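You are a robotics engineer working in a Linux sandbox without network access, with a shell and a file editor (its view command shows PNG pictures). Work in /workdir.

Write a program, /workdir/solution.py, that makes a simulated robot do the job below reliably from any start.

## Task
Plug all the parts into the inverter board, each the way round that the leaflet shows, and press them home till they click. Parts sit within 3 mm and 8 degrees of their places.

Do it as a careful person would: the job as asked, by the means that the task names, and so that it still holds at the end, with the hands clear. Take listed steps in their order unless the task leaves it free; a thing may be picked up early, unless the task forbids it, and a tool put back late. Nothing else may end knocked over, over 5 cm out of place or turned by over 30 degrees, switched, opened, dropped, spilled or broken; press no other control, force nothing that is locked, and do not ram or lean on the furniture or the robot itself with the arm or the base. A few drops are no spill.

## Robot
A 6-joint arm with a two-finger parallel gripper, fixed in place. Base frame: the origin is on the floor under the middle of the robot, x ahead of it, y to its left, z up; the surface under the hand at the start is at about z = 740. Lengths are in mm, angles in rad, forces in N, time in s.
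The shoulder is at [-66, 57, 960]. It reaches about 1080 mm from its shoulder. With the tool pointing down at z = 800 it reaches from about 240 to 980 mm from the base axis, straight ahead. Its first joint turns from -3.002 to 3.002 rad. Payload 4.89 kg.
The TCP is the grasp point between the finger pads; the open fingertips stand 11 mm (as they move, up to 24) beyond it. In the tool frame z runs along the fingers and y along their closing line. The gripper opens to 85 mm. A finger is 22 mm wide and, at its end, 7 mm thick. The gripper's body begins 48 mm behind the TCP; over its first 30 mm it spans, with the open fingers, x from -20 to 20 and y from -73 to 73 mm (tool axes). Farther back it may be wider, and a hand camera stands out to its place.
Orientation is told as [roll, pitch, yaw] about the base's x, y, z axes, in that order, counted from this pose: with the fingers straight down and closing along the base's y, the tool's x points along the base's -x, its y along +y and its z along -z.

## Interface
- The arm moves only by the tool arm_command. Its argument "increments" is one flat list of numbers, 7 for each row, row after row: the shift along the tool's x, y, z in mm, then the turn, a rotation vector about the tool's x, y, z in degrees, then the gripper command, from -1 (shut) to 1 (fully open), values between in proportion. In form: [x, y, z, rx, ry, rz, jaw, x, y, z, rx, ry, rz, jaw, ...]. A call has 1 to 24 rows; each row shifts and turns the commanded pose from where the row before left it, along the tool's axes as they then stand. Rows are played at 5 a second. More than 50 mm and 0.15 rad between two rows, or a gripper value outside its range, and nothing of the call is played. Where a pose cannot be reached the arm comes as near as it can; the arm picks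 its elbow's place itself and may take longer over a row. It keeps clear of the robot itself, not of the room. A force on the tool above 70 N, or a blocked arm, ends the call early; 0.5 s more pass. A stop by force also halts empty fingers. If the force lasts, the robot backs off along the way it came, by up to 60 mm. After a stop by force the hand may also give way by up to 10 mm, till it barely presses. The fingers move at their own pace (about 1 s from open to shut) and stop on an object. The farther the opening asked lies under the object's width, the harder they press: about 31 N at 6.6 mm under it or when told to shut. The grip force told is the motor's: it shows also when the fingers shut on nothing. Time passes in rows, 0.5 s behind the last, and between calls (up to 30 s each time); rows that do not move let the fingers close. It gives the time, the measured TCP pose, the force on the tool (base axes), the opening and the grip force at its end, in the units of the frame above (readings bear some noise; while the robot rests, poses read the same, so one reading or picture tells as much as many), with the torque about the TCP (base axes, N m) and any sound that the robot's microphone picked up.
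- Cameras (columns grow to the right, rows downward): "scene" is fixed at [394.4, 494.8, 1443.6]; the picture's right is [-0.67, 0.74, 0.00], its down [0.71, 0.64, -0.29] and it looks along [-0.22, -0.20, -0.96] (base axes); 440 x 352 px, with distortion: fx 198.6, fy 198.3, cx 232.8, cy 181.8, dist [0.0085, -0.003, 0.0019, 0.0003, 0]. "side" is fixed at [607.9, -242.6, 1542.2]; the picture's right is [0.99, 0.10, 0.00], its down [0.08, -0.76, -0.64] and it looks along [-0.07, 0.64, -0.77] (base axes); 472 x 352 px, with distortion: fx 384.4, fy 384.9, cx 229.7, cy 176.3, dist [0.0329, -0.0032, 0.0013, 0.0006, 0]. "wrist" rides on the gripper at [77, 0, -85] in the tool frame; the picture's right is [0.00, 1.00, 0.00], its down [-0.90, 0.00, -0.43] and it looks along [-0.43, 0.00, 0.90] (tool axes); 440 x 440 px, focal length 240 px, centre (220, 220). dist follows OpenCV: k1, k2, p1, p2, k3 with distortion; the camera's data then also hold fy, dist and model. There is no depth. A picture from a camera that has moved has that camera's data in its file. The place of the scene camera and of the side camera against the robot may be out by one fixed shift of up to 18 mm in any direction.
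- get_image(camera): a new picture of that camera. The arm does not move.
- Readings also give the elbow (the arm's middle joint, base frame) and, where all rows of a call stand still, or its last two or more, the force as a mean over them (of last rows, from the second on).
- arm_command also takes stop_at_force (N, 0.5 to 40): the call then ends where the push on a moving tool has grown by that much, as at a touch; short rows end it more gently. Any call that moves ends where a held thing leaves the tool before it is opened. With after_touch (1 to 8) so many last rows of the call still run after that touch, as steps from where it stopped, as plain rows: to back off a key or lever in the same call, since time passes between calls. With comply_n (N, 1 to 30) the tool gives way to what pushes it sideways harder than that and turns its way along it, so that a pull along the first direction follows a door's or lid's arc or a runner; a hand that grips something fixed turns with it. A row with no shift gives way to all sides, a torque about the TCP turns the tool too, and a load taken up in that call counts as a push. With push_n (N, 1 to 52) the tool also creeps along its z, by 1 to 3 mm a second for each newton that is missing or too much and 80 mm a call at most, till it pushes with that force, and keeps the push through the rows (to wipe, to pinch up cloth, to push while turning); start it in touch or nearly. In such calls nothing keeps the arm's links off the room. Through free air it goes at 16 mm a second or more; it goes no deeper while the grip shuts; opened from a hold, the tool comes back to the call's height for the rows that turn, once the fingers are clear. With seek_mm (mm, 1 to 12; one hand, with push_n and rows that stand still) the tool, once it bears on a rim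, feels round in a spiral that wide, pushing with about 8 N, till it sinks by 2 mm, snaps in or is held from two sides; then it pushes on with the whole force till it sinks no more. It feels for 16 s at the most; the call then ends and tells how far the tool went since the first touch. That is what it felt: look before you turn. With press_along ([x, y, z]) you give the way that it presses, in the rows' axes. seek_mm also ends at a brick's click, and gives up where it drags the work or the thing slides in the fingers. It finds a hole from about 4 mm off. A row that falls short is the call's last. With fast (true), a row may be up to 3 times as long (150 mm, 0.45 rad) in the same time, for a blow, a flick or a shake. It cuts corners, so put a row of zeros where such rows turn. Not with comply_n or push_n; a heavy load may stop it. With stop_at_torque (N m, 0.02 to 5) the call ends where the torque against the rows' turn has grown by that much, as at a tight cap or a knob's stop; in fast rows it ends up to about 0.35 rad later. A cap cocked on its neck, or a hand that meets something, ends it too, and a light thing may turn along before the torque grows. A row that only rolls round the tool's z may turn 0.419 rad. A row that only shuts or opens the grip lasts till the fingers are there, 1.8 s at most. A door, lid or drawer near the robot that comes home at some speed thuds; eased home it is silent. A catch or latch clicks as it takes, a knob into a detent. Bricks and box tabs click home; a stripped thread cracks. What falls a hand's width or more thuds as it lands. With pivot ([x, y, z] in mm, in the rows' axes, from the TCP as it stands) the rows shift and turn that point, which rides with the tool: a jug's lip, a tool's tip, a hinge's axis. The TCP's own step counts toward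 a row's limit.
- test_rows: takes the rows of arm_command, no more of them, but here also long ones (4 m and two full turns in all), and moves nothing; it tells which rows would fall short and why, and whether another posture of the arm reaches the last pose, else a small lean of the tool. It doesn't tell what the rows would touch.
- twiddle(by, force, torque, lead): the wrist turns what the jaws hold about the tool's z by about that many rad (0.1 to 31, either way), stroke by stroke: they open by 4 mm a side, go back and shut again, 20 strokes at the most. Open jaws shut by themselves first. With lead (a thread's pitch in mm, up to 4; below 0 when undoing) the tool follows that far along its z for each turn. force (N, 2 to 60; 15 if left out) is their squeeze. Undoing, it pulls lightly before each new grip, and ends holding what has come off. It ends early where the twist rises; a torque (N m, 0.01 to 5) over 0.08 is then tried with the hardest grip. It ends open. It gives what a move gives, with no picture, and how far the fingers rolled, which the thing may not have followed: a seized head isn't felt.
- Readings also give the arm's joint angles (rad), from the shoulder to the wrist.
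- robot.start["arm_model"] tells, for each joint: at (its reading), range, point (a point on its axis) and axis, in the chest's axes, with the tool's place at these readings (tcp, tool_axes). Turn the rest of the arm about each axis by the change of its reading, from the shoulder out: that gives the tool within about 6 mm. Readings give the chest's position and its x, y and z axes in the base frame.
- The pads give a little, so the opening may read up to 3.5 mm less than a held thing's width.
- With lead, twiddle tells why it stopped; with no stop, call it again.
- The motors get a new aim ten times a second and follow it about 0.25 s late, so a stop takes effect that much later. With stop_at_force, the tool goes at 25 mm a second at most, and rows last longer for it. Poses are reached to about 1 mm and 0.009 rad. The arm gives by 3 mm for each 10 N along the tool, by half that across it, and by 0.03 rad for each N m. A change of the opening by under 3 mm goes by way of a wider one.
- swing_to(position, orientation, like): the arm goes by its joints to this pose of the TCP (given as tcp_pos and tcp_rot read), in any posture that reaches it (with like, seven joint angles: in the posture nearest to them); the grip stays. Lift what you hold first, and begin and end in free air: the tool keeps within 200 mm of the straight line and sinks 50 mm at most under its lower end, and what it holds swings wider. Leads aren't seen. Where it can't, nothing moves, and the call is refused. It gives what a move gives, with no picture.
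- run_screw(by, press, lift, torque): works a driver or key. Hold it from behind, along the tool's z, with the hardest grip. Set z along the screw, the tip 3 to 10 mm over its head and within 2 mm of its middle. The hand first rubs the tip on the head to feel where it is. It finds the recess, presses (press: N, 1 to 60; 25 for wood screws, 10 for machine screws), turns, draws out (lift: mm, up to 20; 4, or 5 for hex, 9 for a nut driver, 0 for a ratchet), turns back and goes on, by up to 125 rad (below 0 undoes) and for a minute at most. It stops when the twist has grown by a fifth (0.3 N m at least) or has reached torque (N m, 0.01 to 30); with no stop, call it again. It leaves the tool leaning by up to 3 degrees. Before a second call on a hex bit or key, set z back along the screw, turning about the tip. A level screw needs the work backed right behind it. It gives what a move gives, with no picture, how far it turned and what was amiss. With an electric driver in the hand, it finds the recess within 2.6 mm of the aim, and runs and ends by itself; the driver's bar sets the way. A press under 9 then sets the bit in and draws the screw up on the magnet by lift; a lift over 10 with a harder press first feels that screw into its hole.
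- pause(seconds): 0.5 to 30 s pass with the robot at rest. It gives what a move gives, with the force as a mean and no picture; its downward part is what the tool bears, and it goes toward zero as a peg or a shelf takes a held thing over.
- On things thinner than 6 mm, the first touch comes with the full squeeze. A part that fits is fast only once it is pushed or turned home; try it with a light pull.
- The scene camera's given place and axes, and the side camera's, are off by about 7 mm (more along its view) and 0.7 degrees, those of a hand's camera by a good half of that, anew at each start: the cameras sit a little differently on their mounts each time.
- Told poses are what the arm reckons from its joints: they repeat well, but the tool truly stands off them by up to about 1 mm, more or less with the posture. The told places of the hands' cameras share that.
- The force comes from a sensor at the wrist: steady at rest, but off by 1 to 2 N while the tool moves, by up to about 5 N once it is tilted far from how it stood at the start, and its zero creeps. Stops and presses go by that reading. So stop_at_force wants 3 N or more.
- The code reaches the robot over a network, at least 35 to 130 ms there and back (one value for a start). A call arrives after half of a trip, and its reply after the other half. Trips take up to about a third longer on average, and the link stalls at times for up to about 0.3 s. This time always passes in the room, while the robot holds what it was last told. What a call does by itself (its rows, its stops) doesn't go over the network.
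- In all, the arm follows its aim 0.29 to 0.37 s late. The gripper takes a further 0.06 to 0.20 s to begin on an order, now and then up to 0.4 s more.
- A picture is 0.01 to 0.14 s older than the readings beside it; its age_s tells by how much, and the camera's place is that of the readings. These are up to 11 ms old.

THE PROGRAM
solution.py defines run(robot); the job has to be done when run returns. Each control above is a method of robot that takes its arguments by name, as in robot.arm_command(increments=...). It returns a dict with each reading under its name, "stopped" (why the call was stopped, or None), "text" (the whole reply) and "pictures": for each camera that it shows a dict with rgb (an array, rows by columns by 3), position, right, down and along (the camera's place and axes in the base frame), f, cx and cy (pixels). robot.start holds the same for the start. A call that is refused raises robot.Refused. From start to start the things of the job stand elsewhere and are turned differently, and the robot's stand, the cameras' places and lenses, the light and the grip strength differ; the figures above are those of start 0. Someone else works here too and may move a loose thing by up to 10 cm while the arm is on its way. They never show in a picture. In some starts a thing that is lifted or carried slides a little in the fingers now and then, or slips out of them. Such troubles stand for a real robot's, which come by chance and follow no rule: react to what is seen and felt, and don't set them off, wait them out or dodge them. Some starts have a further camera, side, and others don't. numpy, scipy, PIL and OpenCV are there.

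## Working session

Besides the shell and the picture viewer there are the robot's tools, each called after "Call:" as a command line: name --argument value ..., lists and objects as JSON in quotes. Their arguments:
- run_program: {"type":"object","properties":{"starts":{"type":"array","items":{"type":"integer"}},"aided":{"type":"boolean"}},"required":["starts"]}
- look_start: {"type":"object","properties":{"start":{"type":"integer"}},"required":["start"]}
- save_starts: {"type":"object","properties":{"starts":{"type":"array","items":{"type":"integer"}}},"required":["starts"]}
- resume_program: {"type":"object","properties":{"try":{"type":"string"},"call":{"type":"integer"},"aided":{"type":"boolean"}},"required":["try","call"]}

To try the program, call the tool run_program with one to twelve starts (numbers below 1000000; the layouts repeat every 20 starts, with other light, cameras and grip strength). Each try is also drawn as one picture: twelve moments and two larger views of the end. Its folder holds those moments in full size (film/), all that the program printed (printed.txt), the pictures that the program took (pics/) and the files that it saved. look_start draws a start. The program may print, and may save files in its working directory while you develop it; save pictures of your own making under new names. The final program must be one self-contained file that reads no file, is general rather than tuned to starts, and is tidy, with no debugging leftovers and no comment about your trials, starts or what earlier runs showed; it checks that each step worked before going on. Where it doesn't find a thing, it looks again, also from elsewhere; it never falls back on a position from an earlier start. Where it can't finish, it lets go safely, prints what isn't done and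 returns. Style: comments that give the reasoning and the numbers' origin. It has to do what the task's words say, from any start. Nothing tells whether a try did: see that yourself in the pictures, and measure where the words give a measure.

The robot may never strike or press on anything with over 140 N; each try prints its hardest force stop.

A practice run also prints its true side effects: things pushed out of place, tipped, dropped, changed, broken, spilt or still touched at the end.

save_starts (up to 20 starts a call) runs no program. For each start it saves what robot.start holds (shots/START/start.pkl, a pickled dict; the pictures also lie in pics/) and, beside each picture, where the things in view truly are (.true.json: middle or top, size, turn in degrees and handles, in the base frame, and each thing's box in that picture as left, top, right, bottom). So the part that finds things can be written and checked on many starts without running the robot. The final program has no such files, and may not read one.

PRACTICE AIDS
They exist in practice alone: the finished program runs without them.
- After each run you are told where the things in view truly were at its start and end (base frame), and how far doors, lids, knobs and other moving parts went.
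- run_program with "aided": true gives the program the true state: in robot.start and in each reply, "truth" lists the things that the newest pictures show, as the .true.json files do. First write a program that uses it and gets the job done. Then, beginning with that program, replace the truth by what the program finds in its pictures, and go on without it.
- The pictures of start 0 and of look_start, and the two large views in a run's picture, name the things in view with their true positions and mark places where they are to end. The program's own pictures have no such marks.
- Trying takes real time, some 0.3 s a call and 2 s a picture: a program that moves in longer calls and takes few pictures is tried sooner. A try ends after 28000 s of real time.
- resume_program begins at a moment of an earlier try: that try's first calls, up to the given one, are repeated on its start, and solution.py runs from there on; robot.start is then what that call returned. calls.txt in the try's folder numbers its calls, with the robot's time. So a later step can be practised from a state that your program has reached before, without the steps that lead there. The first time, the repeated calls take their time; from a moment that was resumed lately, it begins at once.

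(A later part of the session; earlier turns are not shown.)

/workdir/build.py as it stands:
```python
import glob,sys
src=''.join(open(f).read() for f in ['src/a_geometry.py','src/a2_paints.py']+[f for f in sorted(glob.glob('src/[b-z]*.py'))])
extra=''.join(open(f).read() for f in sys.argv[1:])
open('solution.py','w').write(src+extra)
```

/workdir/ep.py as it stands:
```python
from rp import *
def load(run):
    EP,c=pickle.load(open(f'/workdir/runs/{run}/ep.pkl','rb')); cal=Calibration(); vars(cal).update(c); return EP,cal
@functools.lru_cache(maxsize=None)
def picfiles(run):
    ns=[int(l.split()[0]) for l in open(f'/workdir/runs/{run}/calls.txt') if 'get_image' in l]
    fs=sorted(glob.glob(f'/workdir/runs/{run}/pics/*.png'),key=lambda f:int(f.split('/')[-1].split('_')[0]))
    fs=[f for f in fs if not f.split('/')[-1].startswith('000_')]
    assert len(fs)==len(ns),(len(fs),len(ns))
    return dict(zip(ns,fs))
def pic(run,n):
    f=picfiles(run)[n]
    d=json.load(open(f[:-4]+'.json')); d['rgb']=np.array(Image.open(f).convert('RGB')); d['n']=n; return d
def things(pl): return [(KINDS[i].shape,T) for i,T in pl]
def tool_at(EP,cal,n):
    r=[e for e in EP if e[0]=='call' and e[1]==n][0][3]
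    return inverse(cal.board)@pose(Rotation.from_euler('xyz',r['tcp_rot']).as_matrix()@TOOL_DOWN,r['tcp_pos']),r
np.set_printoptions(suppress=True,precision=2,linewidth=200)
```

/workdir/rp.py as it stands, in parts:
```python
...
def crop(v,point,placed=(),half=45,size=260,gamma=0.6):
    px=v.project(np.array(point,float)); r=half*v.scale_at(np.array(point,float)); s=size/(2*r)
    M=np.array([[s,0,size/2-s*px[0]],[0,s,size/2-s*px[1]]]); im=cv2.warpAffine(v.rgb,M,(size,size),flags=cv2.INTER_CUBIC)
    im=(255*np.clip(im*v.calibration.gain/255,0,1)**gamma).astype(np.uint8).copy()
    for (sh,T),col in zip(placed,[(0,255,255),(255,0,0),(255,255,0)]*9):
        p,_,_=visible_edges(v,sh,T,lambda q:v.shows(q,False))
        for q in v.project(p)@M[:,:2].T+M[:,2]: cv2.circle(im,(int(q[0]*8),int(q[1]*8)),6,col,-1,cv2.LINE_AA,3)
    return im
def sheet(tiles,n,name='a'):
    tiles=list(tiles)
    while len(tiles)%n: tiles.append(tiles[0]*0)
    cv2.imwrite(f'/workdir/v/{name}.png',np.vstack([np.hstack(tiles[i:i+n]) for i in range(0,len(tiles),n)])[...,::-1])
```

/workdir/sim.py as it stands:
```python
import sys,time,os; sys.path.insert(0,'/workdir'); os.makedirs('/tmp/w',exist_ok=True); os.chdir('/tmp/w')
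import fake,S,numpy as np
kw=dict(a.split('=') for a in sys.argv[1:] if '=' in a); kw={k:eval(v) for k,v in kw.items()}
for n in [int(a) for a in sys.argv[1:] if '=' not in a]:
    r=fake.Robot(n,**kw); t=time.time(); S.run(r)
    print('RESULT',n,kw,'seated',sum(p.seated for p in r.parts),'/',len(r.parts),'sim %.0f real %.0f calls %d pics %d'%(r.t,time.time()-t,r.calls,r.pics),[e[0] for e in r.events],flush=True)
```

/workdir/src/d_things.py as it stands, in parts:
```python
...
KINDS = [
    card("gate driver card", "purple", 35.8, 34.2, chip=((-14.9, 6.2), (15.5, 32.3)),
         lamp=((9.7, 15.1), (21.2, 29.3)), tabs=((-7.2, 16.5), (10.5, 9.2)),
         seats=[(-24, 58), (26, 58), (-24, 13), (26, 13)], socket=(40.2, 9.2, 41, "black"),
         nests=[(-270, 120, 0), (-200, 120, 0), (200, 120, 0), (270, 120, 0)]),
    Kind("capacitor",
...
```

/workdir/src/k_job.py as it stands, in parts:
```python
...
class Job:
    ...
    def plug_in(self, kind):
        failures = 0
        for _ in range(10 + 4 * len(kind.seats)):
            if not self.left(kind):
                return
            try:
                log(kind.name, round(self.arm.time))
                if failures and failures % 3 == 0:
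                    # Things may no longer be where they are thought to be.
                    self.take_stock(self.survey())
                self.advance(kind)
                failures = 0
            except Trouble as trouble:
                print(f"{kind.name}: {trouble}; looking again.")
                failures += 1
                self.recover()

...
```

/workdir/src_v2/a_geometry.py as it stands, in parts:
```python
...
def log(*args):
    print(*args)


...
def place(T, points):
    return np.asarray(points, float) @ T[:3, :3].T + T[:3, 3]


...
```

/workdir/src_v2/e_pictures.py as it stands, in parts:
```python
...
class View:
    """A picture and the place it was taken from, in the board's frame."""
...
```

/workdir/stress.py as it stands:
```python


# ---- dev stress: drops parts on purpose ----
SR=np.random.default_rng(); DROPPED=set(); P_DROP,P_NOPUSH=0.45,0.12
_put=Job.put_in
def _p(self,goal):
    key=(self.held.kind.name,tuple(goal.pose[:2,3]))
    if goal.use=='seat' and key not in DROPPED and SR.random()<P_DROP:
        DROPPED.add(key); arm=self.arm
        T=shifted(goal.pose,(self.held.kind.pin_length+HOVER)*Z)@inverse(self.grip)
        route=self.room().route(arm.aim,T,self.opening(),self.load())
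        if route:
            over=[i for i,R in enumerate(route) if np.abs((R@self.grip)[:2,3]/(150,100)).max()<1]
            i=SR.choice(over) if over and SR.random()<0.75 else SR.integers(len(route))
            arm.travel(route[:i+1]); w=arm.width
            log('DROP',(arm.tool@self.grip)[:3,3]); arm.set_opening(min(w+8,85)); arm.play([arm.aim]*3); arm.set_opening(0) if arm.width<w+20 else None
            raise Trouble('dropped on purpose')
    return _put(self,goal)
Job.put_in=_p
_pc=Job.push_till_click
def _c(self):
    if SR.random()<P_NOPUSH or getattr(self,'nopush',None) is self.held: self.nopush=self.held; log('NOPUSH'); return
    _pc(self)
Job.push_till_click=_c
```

```bash
cd /workdir; export OMP_NUM_THREADS=1; cat >> stress.py <<'E'
_ah=Job.all_home
def _a(self):
    r=_ah(self)
    if not getattr(self,'once',0):
        self.once=1
        for p in self.parts:
            if SR.random()<0.4 and p.home and not p.pressed: p.home=False; p.troubles=0; log('REPRESS',p.kind.name); r=False
    return r
Job.all_home=_a
E
python3 build.py; (timeout 550 python3 sim.py 9 > s9.txt 2>&1 & timeout 550 python3 sim.py 14 > s14.txt 2>&1; wait); grep -h "again\|RESULT\|Error\|plugged" s9.txt s14.txt | cut -c1-200; tail -2 s9.txt s14.txt | cut -c1-200
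```

```text
All parts are plugged in. 715
RESULT 9 {} seated 15 / 15 sim 715 real 58 calls 371 pics 118 []
All parts are plugged in. 689
RESULT 14 {} seated 15 / 15 sim 689 real 60 calls 354 pics 110 []tail: option used in invalid context -- 2
```

```bash
cd /workdir; python3 build.py rec.py stress.py
```

```text
(no output)
```

Call:
run_program --starts '[9,14,0,2,4,7,12,17]' --aided true

```text
start 9: the program ran to its end; ended at 1742 s after 889 calls; force stops 0; side effects: none; picture: runs/015_start9/film.png
truly, at the start (base frame, mm): gate driver card middle [685.0, 50.0, 771.0], turned -90.0 degrees; gate driver card middle [685.0, 120.0, 771.0], turned -90.0 degrees; gate driver card middle [685.0, -350.0, 771.0], turned -90.0 degrees; gate driver card middle [685.0, -420.0, 771.0], turned -90.0 degrees; round capacitor middle [705.0, -17.0, 771.0], turned 58.0 degrees; round capacitor middle [741.0, -120.0, 771.0], turned -178.0 degrees; round capacitor middle [664.0, 261.0, 763.0], turned -10.0 degrees; ring choke middle [783.0, -232.0, 757.0], turned 9.0 degrees; current sensor middle [506.0, -452.0, 755.0], turned 54.0 degrees; control card middle [550.0, -360.0, 774.0], turned -90.0 degrees; black relay middle [549.0, -532.0, 765.0], turned -16.0 degrees; yellow fuse middle [477.0, 242.0, 751.0], turned 134.0 degrees; yellow fuse middle [506.0, 151.0, 752.0], turned -96.0 degrees; orange terminal block middle [543.0, 254.0, 755.0], turned -42.0 degrees; green terminal block middle [499.0, -526.0, 763.0], turned 38.0 degrees; inverter main board middle [570.0, -150.0, 770.0], turned -90.0 degrees
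truly, at the end (base frame, mm): gate driver card middle [623.0, -177.0, 802.0], turned -90.0 degrees; gate driver card middle [578.0, -176.0, 802.0], turned -90.0 degrees; gate driver card middle [579.0, -126.0, 802.0], turned -90.0 degrees; gate driver card middle [624.0, -126.0, 802.0], turned -90.0 degrees; round capacitor middle [534.0, -56.0, 803.0], turned -90.0 degrees; round capacitor middle [628.0, -57.0, 804.0], turned -90.0 degrees; round capacitor middle [581.0, -56.0, 803.0], turned -90.0 degrees; ring choke middle [625.0, -245.0, 805.0], turned 90.0 degrees; current sensor middle [578.0, -245.0, 798.0], turned -90.0 degrees; control card middle [537.0, -154.0, 805.0], turned -90.0 degrees; black relay middle [534.0, -251.0, 798.0], turned -90.0 degrees; yellow fuse middle [502.0, -151.0, 797.0], turned 90.0 degrees; yellow fuse middle [502.0, -106.0, 797.0], turned 90.0 degrees; orange terminal block middle [498.0, -39.0, 795.0], turned -90.0 degrees; green terminal block middle [499.0, -205.0, 796.0], turned -90.0 degrees; inverter main board middle [570.0, -150.0, 770.0], turned -90.0 degrees
16 troubles; All parts are plugged in. 1742

start 14: the program ran to its end; ended at 5028 s after 3150 calls; force stops 0; side effects: none; picture: runs/015_start14/film.png
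truly, at the start (base frame, mm): gate driver card middle [685.0, 0.0, 771.0], turned -90.0 degrees; gate driver card middle [685.0, 70.0, 771.0], turned -90.0 degrees; gate driver card middle [685.0, -400.0, 771.0], turned -90.0 degrees; gate driver card middle [685.0, -470.0, 771.0], turned -90.0 degrees; round capacitor middle [679.0, 247.0, 763.0], turned 9.0 degrees; round capacitor middle [507.0, 124.0, 771.0], turned -75.0 degrees; round capacitor middle [727.0, 2.0, 771.0], turned -103.0 degrees; ring choke middle [472.0, -542.0, 757.0], turned -8.0 degrees; current sensor middle [604.0, -627.0, 747.0], turned 115.0 degrees; control card middle [549.0, -410.0, 774.0], turned -90.0 degrees; black relay middle [492.0, -363.0, 765.0], turned -178.0 degrees; yellow fuse middle [700.0, -59.0, 752.0], turned -115.0 degrees; yellow fuse middle [510.0, 208.0, 747.0], turned 54.0 degrees; orange terminal block middle [465.0, 41.0, 763.0], turned -18.0 degrees; green terminal block middle [484.0, -440.0, 763.0], turned 92.0 degrees; inverter main board middle [570.0, -200.0, 770.0], turned -90.0 degrees
truly, at the end (base frame, mm): gate driver card middle [621.0, -225.0, 802.0], turned -89.0 degrees; gate driver card middle [576.0, -225.0, 802.0], turned -89.0 degrees; gate driver card middle [575.0, -176.0, 802.0], turned -89.0 degrees; gate driver card middle [620.0, -175.0, 802.0], turned -89.0 degrees; round capacitor middle [577.0, -106.0, 803.0], turned -89.0 degrees; round capacitor middle [624.0, -105.0, 803.0], turned -89.0 degrees; round capacitor middle [530.0, -106.0, 803.0], turned -89.0 degrees; ring choke middle [623.0, -294.0, 805.0], turned 91.0 degrees; current sensor middle [576.0, -294.0, 798.0], turned -89.0 degrees; control card middle [535.0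, -204.0, 805.0], turned -89.0 degrees; black relay middle [532.0, -300.0, 798.0], turned -89.0 degrees; yellow fuse middle [557.0, -118.0, 796.0], turned -44.0 degrees; yellow fuse middle [498.0, -156.0, 797.0], turned 91.0 degrees; orange terminal block middle [493.0, -89.0, 795.0], turned -89.0 degrees; green terminal block middle [497.0, -256.0, 795.0], turned -89.0 degrees; inverter main board middle [567.0, -200.0, 770.0], turned -89.0 degrees
73 troubles; Not plugged in: 1 x ring choke, 1 x fuse 5028

start 0: the program ran to its end; ended at 2128 s after 1202 calls; force stops 0; side effects: none; picture: runs/015_start0/film.png
truly, at the start (base frame, mm): gate driver card middle [555.0, 555.0, 771.0], turned -45.0 degrees; gate driver card middle [505.0, 604.0, 771.0], turned -45.0 degrees; gate driver card middle [838.0, 272.0, 771.0], turned -45.0 degrees; gate driver card middle [887.0, 223.0, 771.0], turned -45.0 degrees; round capacitor middle [255.0, 595.0, 763.0], turned 130.0 degrees; round capacitor middle [428.0, 436.0, 771.0], turned -130.0 degrees; round capacitor middle [614.0, 551.0, 771.0], turned -11.0 degrees; ring choke middle [927.0, 294.0, 757.0], turned 3.0 degrees; current sensor middle [744.0, 103.0, 755.0], turned -104.0 degrees; control card middle [749.0, 169.0, 774.0], turned -45.0 degrees; black relay middle [710.0, 140.0, 765.0], turned 50.0 degrees; yellow fuse middle [515.0, 269.0, 752.0], turned 102.0 degrees; yellow fuse middle [358.0, 659.0, 744.0], turned 101.0 degrees; orange terminal block middle [341.0, 454.0, 763.0], turned -135.0 degrees; green terminal block middle [786.0, 378.0, 763.0], turned -136.0 degrees
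truly, at the end (base frame, mm): gate driver card middle [671.0, 351.0, 802.0], turned -45.0 degrees; gate driver card middle [639.0, 320.0, 802.0], turned -45.0 degrees; gate driver card middle [604.0, 355.0, 802.0], turned -45.0 degrees; gate driver card middle [636.0, 387.0, 802.0], turned -45.0 degrees; round capacitor middle [590.0, 439.0, 803.0], turned -45.0 degrees; round capacitor middle [556.0, 407.0, 803.0], turned -45.0 degrees; round capacitor middle [523.0, 373.0, 803.0], turned -45.0 degrees; ring choke middle [721.0, 303.0, 805.0], turned 135.0 degrees; current sensor middle [688.0, 270.0, 798.0], turned -45.0 degrees; control card middle [595.0, 307.0, 805.0], turned -45.0 degrees; black relay middle [660.0, 236.0, 798.0], turned -45.0 degrees; yellow fuse middle [535.0, 316.0, 797.0], turned -45.0 degrees; yellow fuse middle [567.0, 284.0, 797.0], turned 135.0 degrees; orange terminal block middle [485.0, 361.0, 796.0], turned -45.0 degrees; green terminal block middle [604.0, 243.0, 796.0], turned -45.0 degrees; inverter main board middle [615.0, 332.0, 770.0], turned -45.0 degrees
40 troubles; Not plugged in: 1 x relay 2128

start 2: the program ran to its end; ended at 1586 s after 801 calls; force stops 0; side effects: none; picture: runs/015_start2/film.png
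truly, at the start (base frame, mm): gate driver card middle [520.0, 590.0, 771.0], turned -45.0 degrees; gate driver card middle [470.0, 640.0, 771.0], turned -45.0 degrees; gate driver card middle [802.0, 307.0, 771.0], turned -45.0 degrees; gate driver card middle [852.0, 258.0, 771.0], turned -45.0 degrees; round capacitor middle [612.0, 633.0, 771.0], turned 120.0 degrees; round capacitor middle [301.0, 495.0, 771.0], turned 53.0 degrees; round capacitor middle [367.0, 470.0, 771.0], turned 79.0 degrees; ring choke middle [669.0, 153.0, 757.0], turned 61.0 degrees; current sensor middle [888.0, 123.0, 755.0], turned 157.0 degrees; control card middle [714.0, 205.0, 774.0], turned -45.0 degrees; black relay middle [783.0, 463.0, 765.0], turned -15.0 degrees; yellow fuse middle [519.0, 645.0, 752.0], turned -44.0 degrees; yellow fuse middle [196.0, 530.0, 744.0], turned 167.0 degrees; orange terminal block middle [396.0, 437.0, 763.0], turned 40.0 degrees; green terminal block middle [816.0, 400.0, 763.0], turned 13.0 degrees; inverter main board middle [580.0, 368.0, 770.0], turned -45.0 degrees
truly, at the end (base frame, mm): gate driver card middle [636.0, 387.0, 802.0], turned -45.0 degrees; gate driver card middle [604.0, 355.0, 802.0], turned -45.0 degrees; gate driver card middle [569.0, 390.0, 802.0], turned -45.0 degrees; gate driver card middle [601.0, 422.0, 802.0], turned -45.0 degrees; round capacitor middle [555.0, 475.0, 803.0], turned -45.0 degrees; round capacitor middle [521.0, 442.0, 804.0], turned -45.0 degrees; round capacitor middle [488.0, 409.0, 803.0], turned -45.0 degrees; ring choke middle [686.0, 340.0, 805.0], turned 135.0 degrees; current sensor middle [653.0, 306.0, 798.0], turned -45.0 degrees; control card middle [560.0, 342.0, 805.0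], turned -45.0 degrees; black relay middle [626.0, 271.0, 798.0], turned -45.0 degrees; yellow fuse middle [500.0, 351.0, 797.0], turned 135.0 degrees; yellow fuse middle [532.0, 320.0, 797.0], turned 135.0 degrees; orange terminal block middle [450.0, 396.0, 795.0], turned -45.0 degrees; green terminal block middle [569.0, 278.0, 796.0], turned -45.0 degrees; inverter main board middle [580.0, 368.0, 770.0], turned -45.0 degrees
20 troubles; All parts are plugged in. 1585

start 4: the program ran to its end; ended at 2212 s after 1081 calls; force stops 0; side effects: none; picture: runs/015_start4/film.png
truly, at the start (base frame, mm): gate driver card middle [685.0, 0.0, 771.0], turned -90.0 degrees; gate driver card middle [685.0, 70.0, 771.0], turned -90.0 degrees; gate driver card middle [685.0, -400.0, 771.0], turned -90.0 degrees; gate driver card middle [685.0, -470.0, 771.0], turned -90.0 degrees; round capacitor middle [771.0, -195.0, 771.0], turned -75.0 degrees; round capacitor middle [404.0, 177.0, 763.0], turned 99.0 degrees; round capacitor middle [422.0, 30.0, 755.0], turned -88.0 degrees; ring choke middle [550.0, -556.0, 757.0], turned -117.0 degrees; current sensor middle [469.0, -495.0, 755.0], turned 158.0 degrees; control card middle [550.0, -410.0, 774.0], turned -90.0 degrees; black relay middle [743.0, -272.0, 765.0], turned 36.0 degrees; yellow fuse middle [491.0, -19.0, 752.0], turned -126.0 degrees; yellow fuse middle [777.0, 49.0, 752.0], turned 55.0 degrees; orange terminal block middle [726.0, 93.0, 763.0], turned 84.0 degrees; green terminal block middle [624.0, -359.0, 763.0], turned -1.0 degrees; inverter main board middle [570.0, -200.0, 770.0], turned -90.0 degrees
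truly, at the end (base frame, mm): gate driver card middle [625.0, -226.0, 802.0], turned -90.0 degrees; gate driver card middle [580.0, -226.0, 802.0], turned -90.0 degrees; gate driver card middle [625.0, -177.0, 802.0], turned -90.0 degrees; gate driver card middle [580.0, -177.0, 802.0], turned -90.0 degrees; round capacitor middle [536.0, -106.0, 803.0], turned -90.0 degrees; round capacitor middle [583.0, -107.0, 803.0], turned -90.0 degrees; round capacitor middle [630.0, -106.0, 803.0], turned -90.0 degrees; ring choke middle [626.0, -296.0, 805.0], turned -90.0 degrees; current sensor middle [579.0, -296.0, 798.0], turned -90.0 degrees; control card middle [539.0, -204.0, 805.0], turned -90.0 degrees; black relay middle [535.0, -300.0, 798.0], turned -90.0 degrees; yellow fuse middle [503.0, -155.0, 797.0], turned -90.0 degrees; yellow fuse middle [503.0, -200.0, 797.0], turned 90.0 degrees; orange terminal block middle [500.0, -88.0, 795.0], turned -90.0 degrees; green terminal block middle [500.0, -255.0, 795.0], turned -90.0 degrees; inverter main board middle [571.0, -200.0, 770.0], turned -90.0 degrees
18 troubles; All parts are plugged in. 2212

start 7: the program ran to its end; ended at 3879 s after 2285 calls; force stops 0; side effects: none; picture: runs/015_start7/film.png
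truly, at the start (base frame, mm): gate driver card middle [50.0, 685.0, 771.0], turned 0.0 degrees; gate driver card middle [-20.0, 685.0, 771.0], turned 0.0 degrees; gate driver card middle [450.0, 685.0, 771.0], turned 0.0 degrees; gate driver card middle [520.0, 685.0, 771.0], turned 0.0 degrees; round capacitor middle [66.0, 763.0, 771.0], turned 149.0 degrees; round capacitor middle [-54.0, 775.0, 771.0], turned 52.0 degrees; round capacitor middle [127.0, 428.0, 755.0], turned -2.0 degrees; ring choke middle [543.0, 518.0, 757.0], turned 156.0 degrees; current sensor middle [533.0, 774.0, 755.0], turned 135.0 degrees; control card middle [460.0, 550.0, 774.0], turned 0.0 degrees; black relay middle [372.0, 421.0, 754.0], turned -71.0 degrees; yellow fuse middle [-96.0, 460.0, 752.0], turned -91.0 degrees; yellow fuse middle [198.0, 746.0, 752.0], turned 130.0 degrees; orange terminal block middle [177.0, 707.0, 763.0], turned 54.0 degrees; green terminal block middle [387.0, 678.0, 763.0], turned 176.0 degrees; inverter main board middle [250.0, 570.0, 770.0], turned 0.0 degrees
truly, at the end (base frame, mm): gate driver card middle [227.0, 578.0, 802.0], turned 0.0 degrees; gate driver card middle [277.0, 623.0, 802.0], turned 0.0 degrees; gate driver card middle [277.0, 578.0, 802.0], turned 0.0 degrees; gate driver card middle [226.0, 623.0, 802.0], turned 0.0 degrees; round capacitor middle [156.0, 534.0, 803.0], turned 0.0 degrees; round capacitor middle [156.0, 581.0, 804.0], turned 0.0 degrees; round capacitor middle [156.0, 628.0, 804.0], turned 0.0 degrees; ring choke middle [346.0, 625.0, 805.0], turned 0.0 degrees; current sensor middle [346.0, 578.0, 798.0], turned 0.0 degrees; control card middle [254.0, 538.0, 805.0], turned 0.0 degrees; black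 relay middle [351.0, 534.0, 798.0], turned 0.0 degrees; yellow fuse middle [251.0, 502.0, 797.0], turned -180.0 degrees; yellow fuse middle [205.0, 502.0, 797.0], turned -180.0 degrees; orange terminal block middle [139.0, 498.0, 796.0], turned 0.0 degrees; green terminal block middle [305.0, 499.0, 795.0], turned 0.0 degrees; inverter main board middle [250.0, 570.0, 770.0], turned 0.0 degrees
47 troubles; All parts are plugged in. 3878

start 12: the program ran to its end; ended at 2954 s after 1583 calls; force stops 0; side effects: none; picture: runs/015_start12/film.png
truly, at the start (base frame, mm): gate driver card middle [555.0, 626.0, 771.0], turned -45.0 degrees; gate driver card middle [505.0, 675.0, 771.0], turned -45.0 degrees; gate driver card middle [838.0, 343.0, 771.0], turned -45.0 degrees; gate driver card middle [887.0, 293.0, 771.0], turned -45.0 degrees; round capacitor middle [394.0, 472.0, 771.0], turned 132.0 degrees; round capacitor middle [729.0, 474.0, 771.0], turned -39.0 degrees; round capacitor middle [392.0, 776.0, 755.0], turned 49.0 degrees; ring choke middle [943.0, 149.0, 753.0], turned 62.0 degrees; current sensor middle [824.0, 393.0, 755.0], turned -109.0 degrees; control card middle [749.0, 240.0, 774.0], turned -45.0 degrees; black relay middle [463.0, 343.0, 754.0], turned 41.0 degrees; yellow fuse middle [586.0, 665.0, 752.0], turned -138.0 degrees; yellow fuse middle [559.0, 689.0, 752.0], turned -144.0 degrees; orange terminal block middle [390.0, 537.0, 763.0], turned 42.0 degrees; green terminal block middle [697.0, 211.0, 763.0], turned 140.0 degrees; inverter main board middle [615.0, 403.0, 770.0], turned -45.0 degrees
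truly, at the end (base frame, mm): gate driver card middle [639.0, 390.0, 802.0], turned -45.0 degrees; gate driver card middle [636.0, 457.0, 802.0], turned -45.0 degrees; gate driver card middle [604.0, 425.0, 802.0], turned -45.0 degrees; gate driver card middle [671.0, 421.0, 802.0], turned -45.0 degrees; round capacitor middle [556.0, 477.0, 803.0], turned -45.0 degrees; round capacitor middle [590.0, 510.0, 803.0], turned -45.0 degrees; round capacitor middle [523.0, 443.0, 804.0], turned -45.0 degrees; ring choke middle [720.0, 373.0, 805.0], turned -45.0 degrees; current sensor middle [687.0, 340.0, 798.0], turned -45.0 degrees; control card middle [594.0, 376.0, 805.0], turned -45.0 degrees; black relay middle [659.0, 306.0, 798.0], turned -45.0 degrees; yellow fuse middle [534.0, 386.0, 797.0], turned 135.0 degrees; yellow fuse middle [566.0, 354.0, 797.0], turned 135.0 degrees; orange terminal block middle [485.0, 431.0, 795.0], turned -45.0 degrees; green terminal block middle [602.0, 313.0, 795.0], turned -45.0 degrees; inverter main board middle [614.0, 402.0, 770.0], turned -45.0 degrees
65 troubles; Not plugged in: 1 x relay 2954

start 17: the program ran to its end; ended at 3654 s after 1829 calls; force stops 0; side effects: none; picture: runs/015_start17/film.png
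truly, at the start (base frame, mm): gate driver card middle [100.0, 635.0, 771.0], turned 0.0 degrees; gate driver card middle [30.0, 635.0, 771.0], turned 0.0 degrees; gate driver card middle [500.0, 635.0, 771.0], turned 0.0 degrees; gate driver card middle [570.0, 635.0, 771.0], turned 0.0 degrees; round capacitor middle [424.0, 655.0, 771.0], turned 169.0 degrees; round capacitor middle [-51.0, 460.0, 771.0], turned 2.0 degrees; round capacitor middle [-43.0, 362.0, 755.0], turned 8.0 degrees; ring choke middle [579.0, 414.0, 757.0], turned -42.0 degrees; current sensor middle [578.0, 463.0, 755.0], turned 31.0 degrees; control card middle [510.0, 500.0, 774.0], turned 0.0 degrees; black relay middle [748.0, 438.0, 757.0], turned 63.0 degrees; yellow fuse middle [267.0, 676.0, 752.0], turned 14.0 degrees; yellow fuse middle [172.0, 634.0, 752.0], turned 159.0 degrees; orange terminal block middle [12.0, 449.0, 763.0], turned 151.0 degrees; green terminal block middle [559.0, 681.0, 763.0], turned -19.0 degrees; inverter main board middle [300.0, 520.0, 770.0], turned 0.0 degrees
truly, at the end (base frame, mm): gate driver card middle [275.0, 529.0, 802.0], turned 0.0 degrees; gate driver card middle [274.0, 574.0, 802.0], turned 0.0 degrees; gate driver card middle [324.0, 575.0, 802.0], turned 0.0 degrees; gate driver card middle [324.0, 530.0, 802.0], turned 0.0 degrees; round capacitor middle [204.0, 531.0, 803.0], turned 0.0 degrees; round capacitor middle [204.0, 578.0, 803.0], turned 0.0 degrees; round capacitor middle [205.0, 484.0, 803.0], turned 0.0 degrees; ring choke middle [393.0, 577.0, 805.0], turned -180.0 degrees; current sensor middle [394.0, 530.0, 798.0], turned 0.0 degrees; control card middle [303.0, 488.0, 805.0], turned 0.0 degrees; black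 relay middle [399.0, 486.0, 798.0], turned 0.0 degrees; yellow fuse middle [299.0, 453.0, 797.0], turned -180.0 degrees; yellow fuse middle [254.0, 452.0, 797.0], turned 0.0 degrees; orange terminal block middle [187.0, 448.0, 795.0], turned 0.0 degrees; green terminal block middle [354.0, 450.0, 795.0], turned 0.0 degrees; inverter kit board middle [300.0, 580.0, 750.0], turned 0.0 degrees
39 troubles; All parts are plugged in. 3654
```

```bash
cd /workdir; for s in 9 14 0 2 4 7 12 17; do echo "== $s: $(grep -c DROP runs/015_start$s/log.txt) drops, $(grep -c '  nudge ' runs/015_start$s/log.txt) nudges, $(grep -c '  pressed' runs/015_start$s/log.txt) presses"; grep "looking again\|While" runs/015_start$s/log.txt | grep -v purpose| sed 's/[0-9]\+/N/g; s/; looking again.//' | cut -c1-110 | sort | uniq -c | sort -rn; done; grep -h "  pressed" runs/015_start*/log.txt | awk '{print $2, $5}' | tr -d ']' | sort -k1,1 -k2,2n | tr '\n' ';'
```

```text
== 9: 8 drops, 1 nudges, 7 presses
== 14: 7 drops, 3 nudges, 12 presses
     26 fuse: a fuse is missing
     21 fuse: the fuse is not where it was
      1 ring choke: the arm was stopped (stopped in row N: the held thing left the tool; the commanded pose is now the
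      1 gate driver card: the gate driver card is not where it was
      1 fuse: the arm was stopped (stopped in row N: the held thing left the tool; the commanded pose is now the measu
      1 control card: the fuse beside it is not where it was
      1 capacitor: the fuse beside it is not where it was
      1 capacitor: the arm was stopped (stopped in row N: the held thing left the tool; the commanded pose is now the 
== 0: 4 drops, 0 nudges, 4 presses
     13 relay: there is nowhere to look from
      8 relay: the fingers shut at N mm, not on the relay
      7 relay: the relay is not where it was
== 2: 5 drops, 0 nudges, 7 presses
      1 ring choke: the ring choke could not be pressed home
      1 relay: there is nowhere to look from
      1 relay: the fingers met something on the way down
== 4: 6 drops, 2 nudges, 9 presses
      1 capacitor: the capacitor would not go in
== 7: 6 drops, 0 nudges, 7 presses
    106 While clearing up: there is nowhere to put the capacitor.
     19 capacitor: the arm fell short of its goal
     14 current sensor: the arm fell short of its goal
      3 ring choke: the arm fell short of its goal
      1 capacitor: the capacitor has moved
      1 While clearing up: the arm fell short of its goal.
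== 12: 6 drops, 2 nudges, 7 presses
     26 relay: there is nowhere to look from
      6 gate driver card: the gate driver card has slid, and the fingers no longer fit beside it
      2 relay: the relay is not where it was
      1 ring choke: the ring choke could not be pressed home
      1 ring choke: the arm was stopped (stopped in row N: the held thing left the tool; the commanded pose is now the
      1 relay: the arm was stopped (stopped in row N: the held thing left the tool; the commanded pose is now the meas
      1 orange terminal block: the arm was stopped (stopped in row N: the held thing left the tool; the commanded pose
      1 gate driver card: the gate driver card is not where it was
      1 current sensor: the arm was stopped (stopped in row N: the held thing left the tool; the commanded pose is now
      1 While clearing up: the arm was stopped (stopped in row N: the held thing left the tool; the commanded pose is 
== 17: 8 drops, 17 nudges, 11 presses
      3 gate driver card: the arm was stopped (stopped in row N: the held thing left the tool; the commanded pose is n
      2 gate driver card: the fingers met something on the way down
      1 orange terminal block: the arm fell short of its goal
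      1 green terminal block: the green terminal block is not where it was
      1 gate driver card: the control card beside it is not where it was
      1 control card: the fingers met something on the way down
      1 control card: the control card is not in the hand as it was
      1 control card: the arm was stopped (stopped in row N: the held thing left the tool; the commanded pose is now t
      1 capacitor: the arm was stopped (stopped in row N: the held thing left the tool; the commanded pose is now the 
      1 capacitor: the arm fell short of its goal
      1 While clearing up: the arm fell short of its goal.
False -0.34;False -0.33;False -0.10;False -0.08;False -0.08;False -0.05;False -0.00;False 0.11;False 0.12;False 0.14;False 0.18;False 0.19;False 0.20;False 0.20;False 0.26;False 0.30;False 0.32;False 0.32;False 0.33;False 0.37;False 0.41;False 0.45;False 0.50;False 0.53;False 0.58;False 0.63;False 0.66;False 0.66;False 0.67;False 0.67;False 0.70;False 0.73;False 0.75;False 0.77;False 0.78;False 0.84;False 0.88;False 0.88;False 0.89;False 0.91;False 0.97;False 1.08;False 1.10;False 1.11;False 1.19;False 1.24;False 1.31;False 1.34;False 1.36;False 1.37;False 1.51;False 1.53;False 1.59;False 1.61;False 1.96;False 2.26;False 2.33;True 0.01;True 0.14;True 0.23;True 0.69;True 1.18;True 1.37;True 1.37;
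```

```bash
cd /workdir; for s in 0 12 2; do echo == $s; n=$(grep -n "^relay: " runs/015_start$s/log.txt | head -1 | cut -d: -f1); sed -n "$((n-12)),$((n+32))p" runs/015_start$s/log.txt | grep -v "final\|REPRESS" | cut -c1-150; done
```

```text
== 0
      #699 truth-inspected [0.07 0.13 0.18] tilt 0/0
  pressed False [0.42 1.85 0.53]
control card 1264
  fit 1 [5.0 -32.7 56.2] [0.01 0.01 1.00] dbt,lead,str [0.95 749 1.94]
  fit 2 [4.6 -33.0 56.6] [-0.00 0.00 1.00] dbt,lead,str [0.18 1290 2.04]
  fit 3 [4.4 -33.3 56.6] [-0.00 -0.01 1.00] dbt,lead,str [0.11 1857 1.96]
      #710 truth-inspected [-0.37 1.01 0.35] tilt 0/1
  pressed False [-0.05 3.4 -0.05]
relay 1284
  fit 1 [101 -35.3 47.8] [-0.01 -0.00 1.00] dbt,lead,str [1.11 531 1.73]
  fit 2 [100 -36.3 50.6] [0.00 0.01 1.00] dbt,lead,str [0.21 1362 0.00]
  fit 3 [100 -36.3 50.4] [-0.00 0.01 1.00] dbt,lead,str [0.15 1978 0.00]
relay: the relay is not where it was; looking again.
relay 1291
  found relay [250 381 18.6] [-0.20 -0.38 0.90] [1.99 0.97 0.72 0.30]
  fit 1 [230 393 37.3] [0.30 0.92 0.26] dbt,lead,str [1.89 53.7 0.00]
  fit 2 [226 387 43.4] [0.14 -0.94 -0.32] dbt,lead,str [1.45 0.00 0.00]
relay: the relay is not where it was; looking again.
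relay 1308
  found relay [8.1 -203 48.5] [0.21 -0.33 -0.92] [1.98 0.92 0.72 0.35]
  fit 1 [0.31 -227 -9.4] [-0.50 0.07 0.86] dbt,lead,str [1.98 5.2 -0.00]
  denied
  fit 1 [-4.5 -197 -13.4] [-0.26 0.28 0.93] dbt,lead,str [1.96 9.1 -0.00]
relay: the relay is not where it was; looking again.
relay 1343
  found relay [29.6 247 23.1] [-0.11 -0.97 -0.20] [1.99 0.74 0.51 0.74]
  fit 1 [42.4 250 16.8] [-0.05 -0.95 0.32] dbt,lead,str [2.00 2.78 1.43]
  fit 2 [36.0 250 22.3] [-0.97 -0.07 0.23] dbt,lead,str [1.09 53.0 1.55]
  fit 3 [38.5 250 3.1] [0.05 -0.40 0.91] dbt,lead,str [0.71 127 1.30]
  fit 4 [30.3 253 5.7] [0.35 -0.94 0.03] dbt,lead,str [0.60 18.5 1.36]
  fit 5 [28.9 255 7.6] [-0.05 0.50 -0.87] dbt,lead,str [0.47 4.2 1.19]
  fit 6 [42.0 255 5.8] [-0.01 -0.56 -0.83] dbt,lead,str [0.62 18.1 1.23]
  fit 7 [49.0 250 2.18] [-0.07 -0.36 0.93] dbt,lead,str [0.36 14.4 1.37]
  fit 8 [47.4 250 1.06] [-0.02 -0.42 0.91] dbt,lead,str [0.37 17.4 1.33]
  fit 9 [55.1 250 2.15] [-0.01 -0.34 0.94] dbt,lead,str [0.33 306 1.38]
      #789 truth-inspected [44.4 -286 47.9] tilt 0/20
  plan seat [100 -36.0 41.0] 6.6 28.8 [6.0 6.0] lean [25.0 45.0]
  last look [-0.10 0.04 0.04 -1.09 -0.03 0.14] [0.53 0.61 0.41]
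  at part False [0.31 0.23 -0.33]
  width 21.1 28.8 [-0.35 0.07 0.40]
relay: the fingers shut at 21 mm, not on the relay; looking again.
relay 1431
  fit 1 [46.3 258 25.1] [-0.93 -0.35 0.13] dbt,lead,str [1.91 35.2 1.33]
  fit 2 [49.2 253 6.4] [0.89 0.45 -0.00] dbt,lead,str [0.78 5.5 1.33]
  fit 3 [29.3 253 6.7] [-0.90 -0.44 -0.05] dbt,lead,str [0.54 56.5 1.34]
== 12
  touch True False [0.39 -0.65 9.5 -0.26 -0.20 0.34] [-0.49 0.21 -0.00]
  seek stopped in row 1: it sank and bears again, or is held from two sides; the commanded pose i True [0.16 -3.2 0.81 -0.48 0.55 -0.68] [-1.27 -0.56 
relay 1892
  fit 1 [-64.1 -150 6.0] [1.00 -0.02 -0.02] dbt,lead,str [1.00 39.9 2.46]
  fit 2 [-64.5 -150 6.6] [1.00 -0.00 -0.02] dbt,lead,str [0.19 1.15 2.44]
  fit 3 [-64.6 -150 6.9] [1.00 -0.00 -0.02] dbt,lead,str [0.18 93.8 2.49]
      #1003 truth-inspected [0.58 -1.58 -0.82] tilt 90/91
  plan seat [100 -36.0 41.0] 6.5 25.8 [6.0 6.0] lean [46.0 45.0]
  last look [0.27 0.32 -0.13 -0.07 0.38 0.17] [0.86 0.76 0.32]
  at part False [-0.24 0.07 -0.60]
  width 26.0 25.8 [0.49 -1.06 -1.10]
DROP [21.8 -92.3 80.4]
relay: dropped on purpose; looking again.
relay 1937
  found relay [33.9 -168 6.5] [-0.01 0.56 0.83] [2.38 0.92 0.67 0.79]
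  fit 1 [35.1 -168 4.9] [-0.01 0.57 0.82] dbt,lead,str [1.03 220 2.15]
  fit 2 [33.9 -168 6.9] [-0.00 0.56 0.83] dbt,lead,str [0.19 558 2.43]
  fit 3 [33.9 -168 6.9] [-0.00 0.56 0.83] dbt,lead,str [0.17 821 2.43]
      #1030 truth-inspected [1.81 -1.58 0.19] tilt 34/34
  plan seat [100 -36.0 41.0] 4.5 28.8 [6.0 6.0] lean [19.0 15.0]
  last look [0.41 -0.25 -0.29 0.06 0.05 -0.09] [0.96 0.95 0.79]
  at part False [0.01 -0.07 -0.55]
  width 28.8 28.8 [-0.28 -0.99 -0.90]
relay: the arm was stopped (stopped in row 9: the held thing left the tool; the commanded pose is now the measured one); looking again.
relay 1972
  found relay [33.5 -167 6.0] [-0.01 0.55 0.83] [2.40 0.92 0.67 0.81]
  fit 1 [33.8 -167 6.4] [0.02 0.56 0.83] dbt,lead,str [0.98 286 2.59]
  fit 2 [32.8 -166 5.7] [-0.07 0.47 0.88] dbt,lead,str [0.45 388 2.17]
  fit 3 [32.9 -167 5.6] [-0.02 0.45 0.89] dbt,lead,str [0.37 547 2.09]
  fit 4 [33.5 -167 6.8] [0.00 0.55 0.83] dbt,lead,str [0.13 956 2.46]
      #1056 truth-inspected [0.79 -1.44 0.25] tilt 34/34
  plan seat [100 -36.0 41.0] 4.6 28.8 [6.0 6.0] lean [34.0 0.00]
  last look [0.28 -0.11 -0.49 0.21 -0.20 -0.25] [0.82 0.99 0.84]
  at part False [0.21 0.14 0.43]
  width 28.8 28.8 [-0.00 -1.41 1.50]
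    held [0.63 0.04 0.39 -0.04 0.30 -0.15] [1.14 1.12 1.11 1.14 1.13 0.67 0.67] [3406 0.87 0.44]
      #1068 truth-expected [0.83 0.14 0.25] tilt 1/0 | -result [0.80 -0.49 0.64] tilt 1/1
    held [0.04 0.11 -0.04 -0.27 0.24 -0.07] [0.68 0.68 0.68 0.57 0.57 0.37 0.37] [3405 0.91 0.07]
      #1070 truth-expected [1.03 -0.39 0.87] tilt 0/1 | -result [0.92 -0.43 0.83] tilt 0/1
  lined up shift [0.28 -0.13 0.32] off [-0.15 -0.01 -0.09 0.45 -0.54 0.42] aim-tool [0.19 0.35 -0.18]
  before touch [0.04 0.16 11.8 -0.12 -0.33 -0.17]
  touch True False [0.11 0.27 8.5 -0.06 -0.33 -0.11] [-0.92 -0.63 -0.70]
  seek stopped in row 1: it sank and bears again, or is held from two sides; the commanded pose i True [-0.25 -3.3 0.13 -0.46 -0.21 -0.29] [-0.35 -0.3
fuse 2038
  fit 1 [-206 164 3.5] [-0.04 -1.00 0.02] dbt,lead,str [1.21 184 2.47]
== 2
relay 909
  fit 1 [76.6 211 16.6] [0.01 -0.00 1.00] dbt,lead,str [1.13 373 2.16]
  fit 2 [76.4 211 17.4] [0.01 0.01 1.00] dbt,lead,str [0.23 578 2.12]
  fit 3 [83.6 214 -2.74] [0.27 -0.91 0.31] dbt,lead,str [0.32 11.2 1.65]
  fit 4 [81.4 224 1.44] [0.02 0.91 -0.41] dbt,lead,str [0.28 0.00 0.00]
  fit 5 [83.5 217 -2.09] [0.05 -0.86 0.52] dbt,lead,str [0.24 54.7 1.57]
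  fit 6 [81.0 218 -5.2] [0.31 -0.86 0.40] dbt,lead,str [0.24 257 1.62]
      #458 truth-inspected [-5.0 -8.5 22.1] tilt 0/66
  plan seat [100 -36.0 41.0] 14.1 28.8 [4.0 6.0] lean [19.0 60.0]
  last look [0.09 -0.23 0.10 0.04 -0.09 -0.04] [0.24 0.76 0.50]
  at part True [-3.3 -1.12 17.3]
  at part True [-4.2 -2.11 17.5]
relay: the fingers met something on the way down; looking again.
relay 951
  fit 1 [73.4 212 21.5] [0.03 0.16 0.99] dbt,lead,str [0.86 228 2.16]
  fit 2 [88.1 231 16.1] [-0.12 -0.96 -0.24] dbt,lead,str [0.41 0.00 1.60]
  fit 3 [81.5 214 12.9] [0.14 0.01 0.99] dbt,lead,str [0.29 251 1.73]
      #473 truth-inspected [-5.5 -4.0 4.0] tilt 0/8
  plan seat [100 -36.0 41.0] 4.2 25.8 [6.0 6.0] lean [8.0 0.00]
  last look [-0.14 -0.32 0.19 -0.06 -0.12 -0.07] [0.30 0.88 0.25]
  at part False [-0.40 -0.24 -0.53]
  width 26.0 25.8 [0.71 -0.57 0.20]
DROP [97.1 5.6 109]
relay: dropped on purpose; looking again.
relay 991
relay: there is nowhere to look from; looking again.
relay 997
  found relay [52.3 -17.3 41.6] [-0.04 1.00 0.03] [1.81 0.82 0.29 0.70]
  fit 1 [53.1 -17.8 45.6] [0.02 -1.00 0.04] dbt,lead,str [1.31 6.0 2.15]
  fit 2 [50.1 -13.5 48.8] [-0.01 -0.01 -1.00] dbt,lead,str [0.25 0.00 2.15]
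  fit 3 [51.9 -17.6 44.3] [0.00 -1.00 0.00] dbt,lead,str [0.21 0.46 2.10]
  fit 4 [50.1 -13.5 48.5] [0.01 0.00 -1.00] dbt,lead,str [0.16 0.00 2.05]
  fit 5 [50.2 -13.4 48.6] [-0.01 -0.01 -1.00] dbt,lead,str [0.15 0.00 1.98]
  fit 6 [50.1 -13.5 48.6] [-0.00 -0.00 -1.00] dbt,lead,str [0.14 0.00 1.98]
  fit 7 [50.1 -13.5 48.6] [-0.01 -0.00 -1.00] dbt,lead,str [0.12 0.00 2.00]
  fit 8 [50.1 -13.6 48.6] [-0.01 0.00 -1.00] dbt,lead,str [0.11 0.00 2.02]
  fit 9 [50.1 -13.6 48.6] [-0.01 0.01 -1.00] dbt,lead,str [0.10 0.00 2.02]
      #520 truth-inspected [-0.58 -0.68 -0.68] tilt 180/179
  plan floor [-306 -67.7 14.4] 20.0 25.8 [2.50 6.0] lean [29.0 60.0]
  last look [0.03 -0.33 -0.16 0.06 0.47 -0.19] [0.76 0.86 0.31]
  at part False [-0.08 0.13 -0.21]
  width 26.0 25.8 [0.00 0.42 -0.40]
    held [-0.97 0.27 0.97 -0.24 -0.03 0.18] [0.89 0.90 0.70 0.91 0.34 0.84 0.29] [3304 0.86 0.11]
      #531 truth-expected [0.56 -0.66 0.66] tilt 90/90 | -result [0.97 -0.50 1.98] tilt 90/90
  laid [0.20 0.10 -0.68]
```

```bash
cd /workdir; export OMP_NUM_THREADS=1; cat > showfit.py <<'E'
from ep import *
def show(run,n,name=None,cols=6,half=55,size=220):
    EP,cal=load(run); e=[e for e in EP if e[0]=='fit' and e[1]==n and (name is None or KINDS[e[2]].name==name)][-1]
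    k=KINDS[e[2]]; f=e[5]; print(run,n,k.name,{a:np.round(b,2) for a,b in f.items() if a not in('pose','rival')},place(f['pose'],k.shape.middle))
    return [crop(View(pic(run,m),o,cal),place(f['pose'],k.shape.middle),[(k.shape,f['pose'])],half,size) for m,o in e[3][0][:cols]]
if __name__=='__main__':
    tiles=[]
    for a in sys.argv[1:]:
        run,n=a.split(':'); t=show(run,int(n)); tiles+=t+[t[0]*0]*(6-len(t))
    sheet(tiles,6)
E
python3 - <<'E'
from ep import *
for run,a,b in (('015_start0',711,730),('015_start0',785,790)):
    EP,cal=load(run); print([(e[1]) for e in EP if e[0]=='fit' and a<=e[1]<=b and KINDS[e[2]].name=='relay'])
E
python3 showfit.py 015_start2:458 015_start0:789 015_start0:721 015_start2:520
```

```text
[717, 719, 721, 729, 729, 729, 729]
[785, 787, 789]
015_start2 458 green terminal block {'doubt': np.float64(0.14), 'edges_met': np.float64(0.7), 'lead': np.float64(791.23), 'seen': np.float64(9713.6), 'fitting': np.float64(0.88), 'gain': np.float64(0.7), 'strength': np.float64(2.28)} [144.65 189.15  14.94]
015_start0 789 relay {'doubt': np.float64(0.33), 'edges_met': np.float64(0.43), 'lead': np.float64(305.69), 'seen': np.float64(6752.23), 'fitting': np.float64(0.6), 'gain': np.float64(0.35), 'strength': np.float64(1.38)} [ 55.14 249.98   2.15]
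015_start0 721 relay {'doubt': np.float64(0.15), 'edges_met': np.float64(0.71), 'lead': np.float64(1977.87), 'seen': np.float64(5967.63), 'fitting': np.float64(0.91), 'gain': np.float64(0.08), 'strength': np.float64(0.0)} [100.25 -36.28  50.43]
015_start2 520 relay {'doubt': np.float64(0.1), 'edges_met': np.float64(0.68), 'lead': np.float64(0.0), 'seen': np.float64(20223.76), 'fitting': np.float64(0.85), 'gain': np.float64(0.49), 'strength': np.float64(2.02)} [ 50.07 -13.58  48.64]
```

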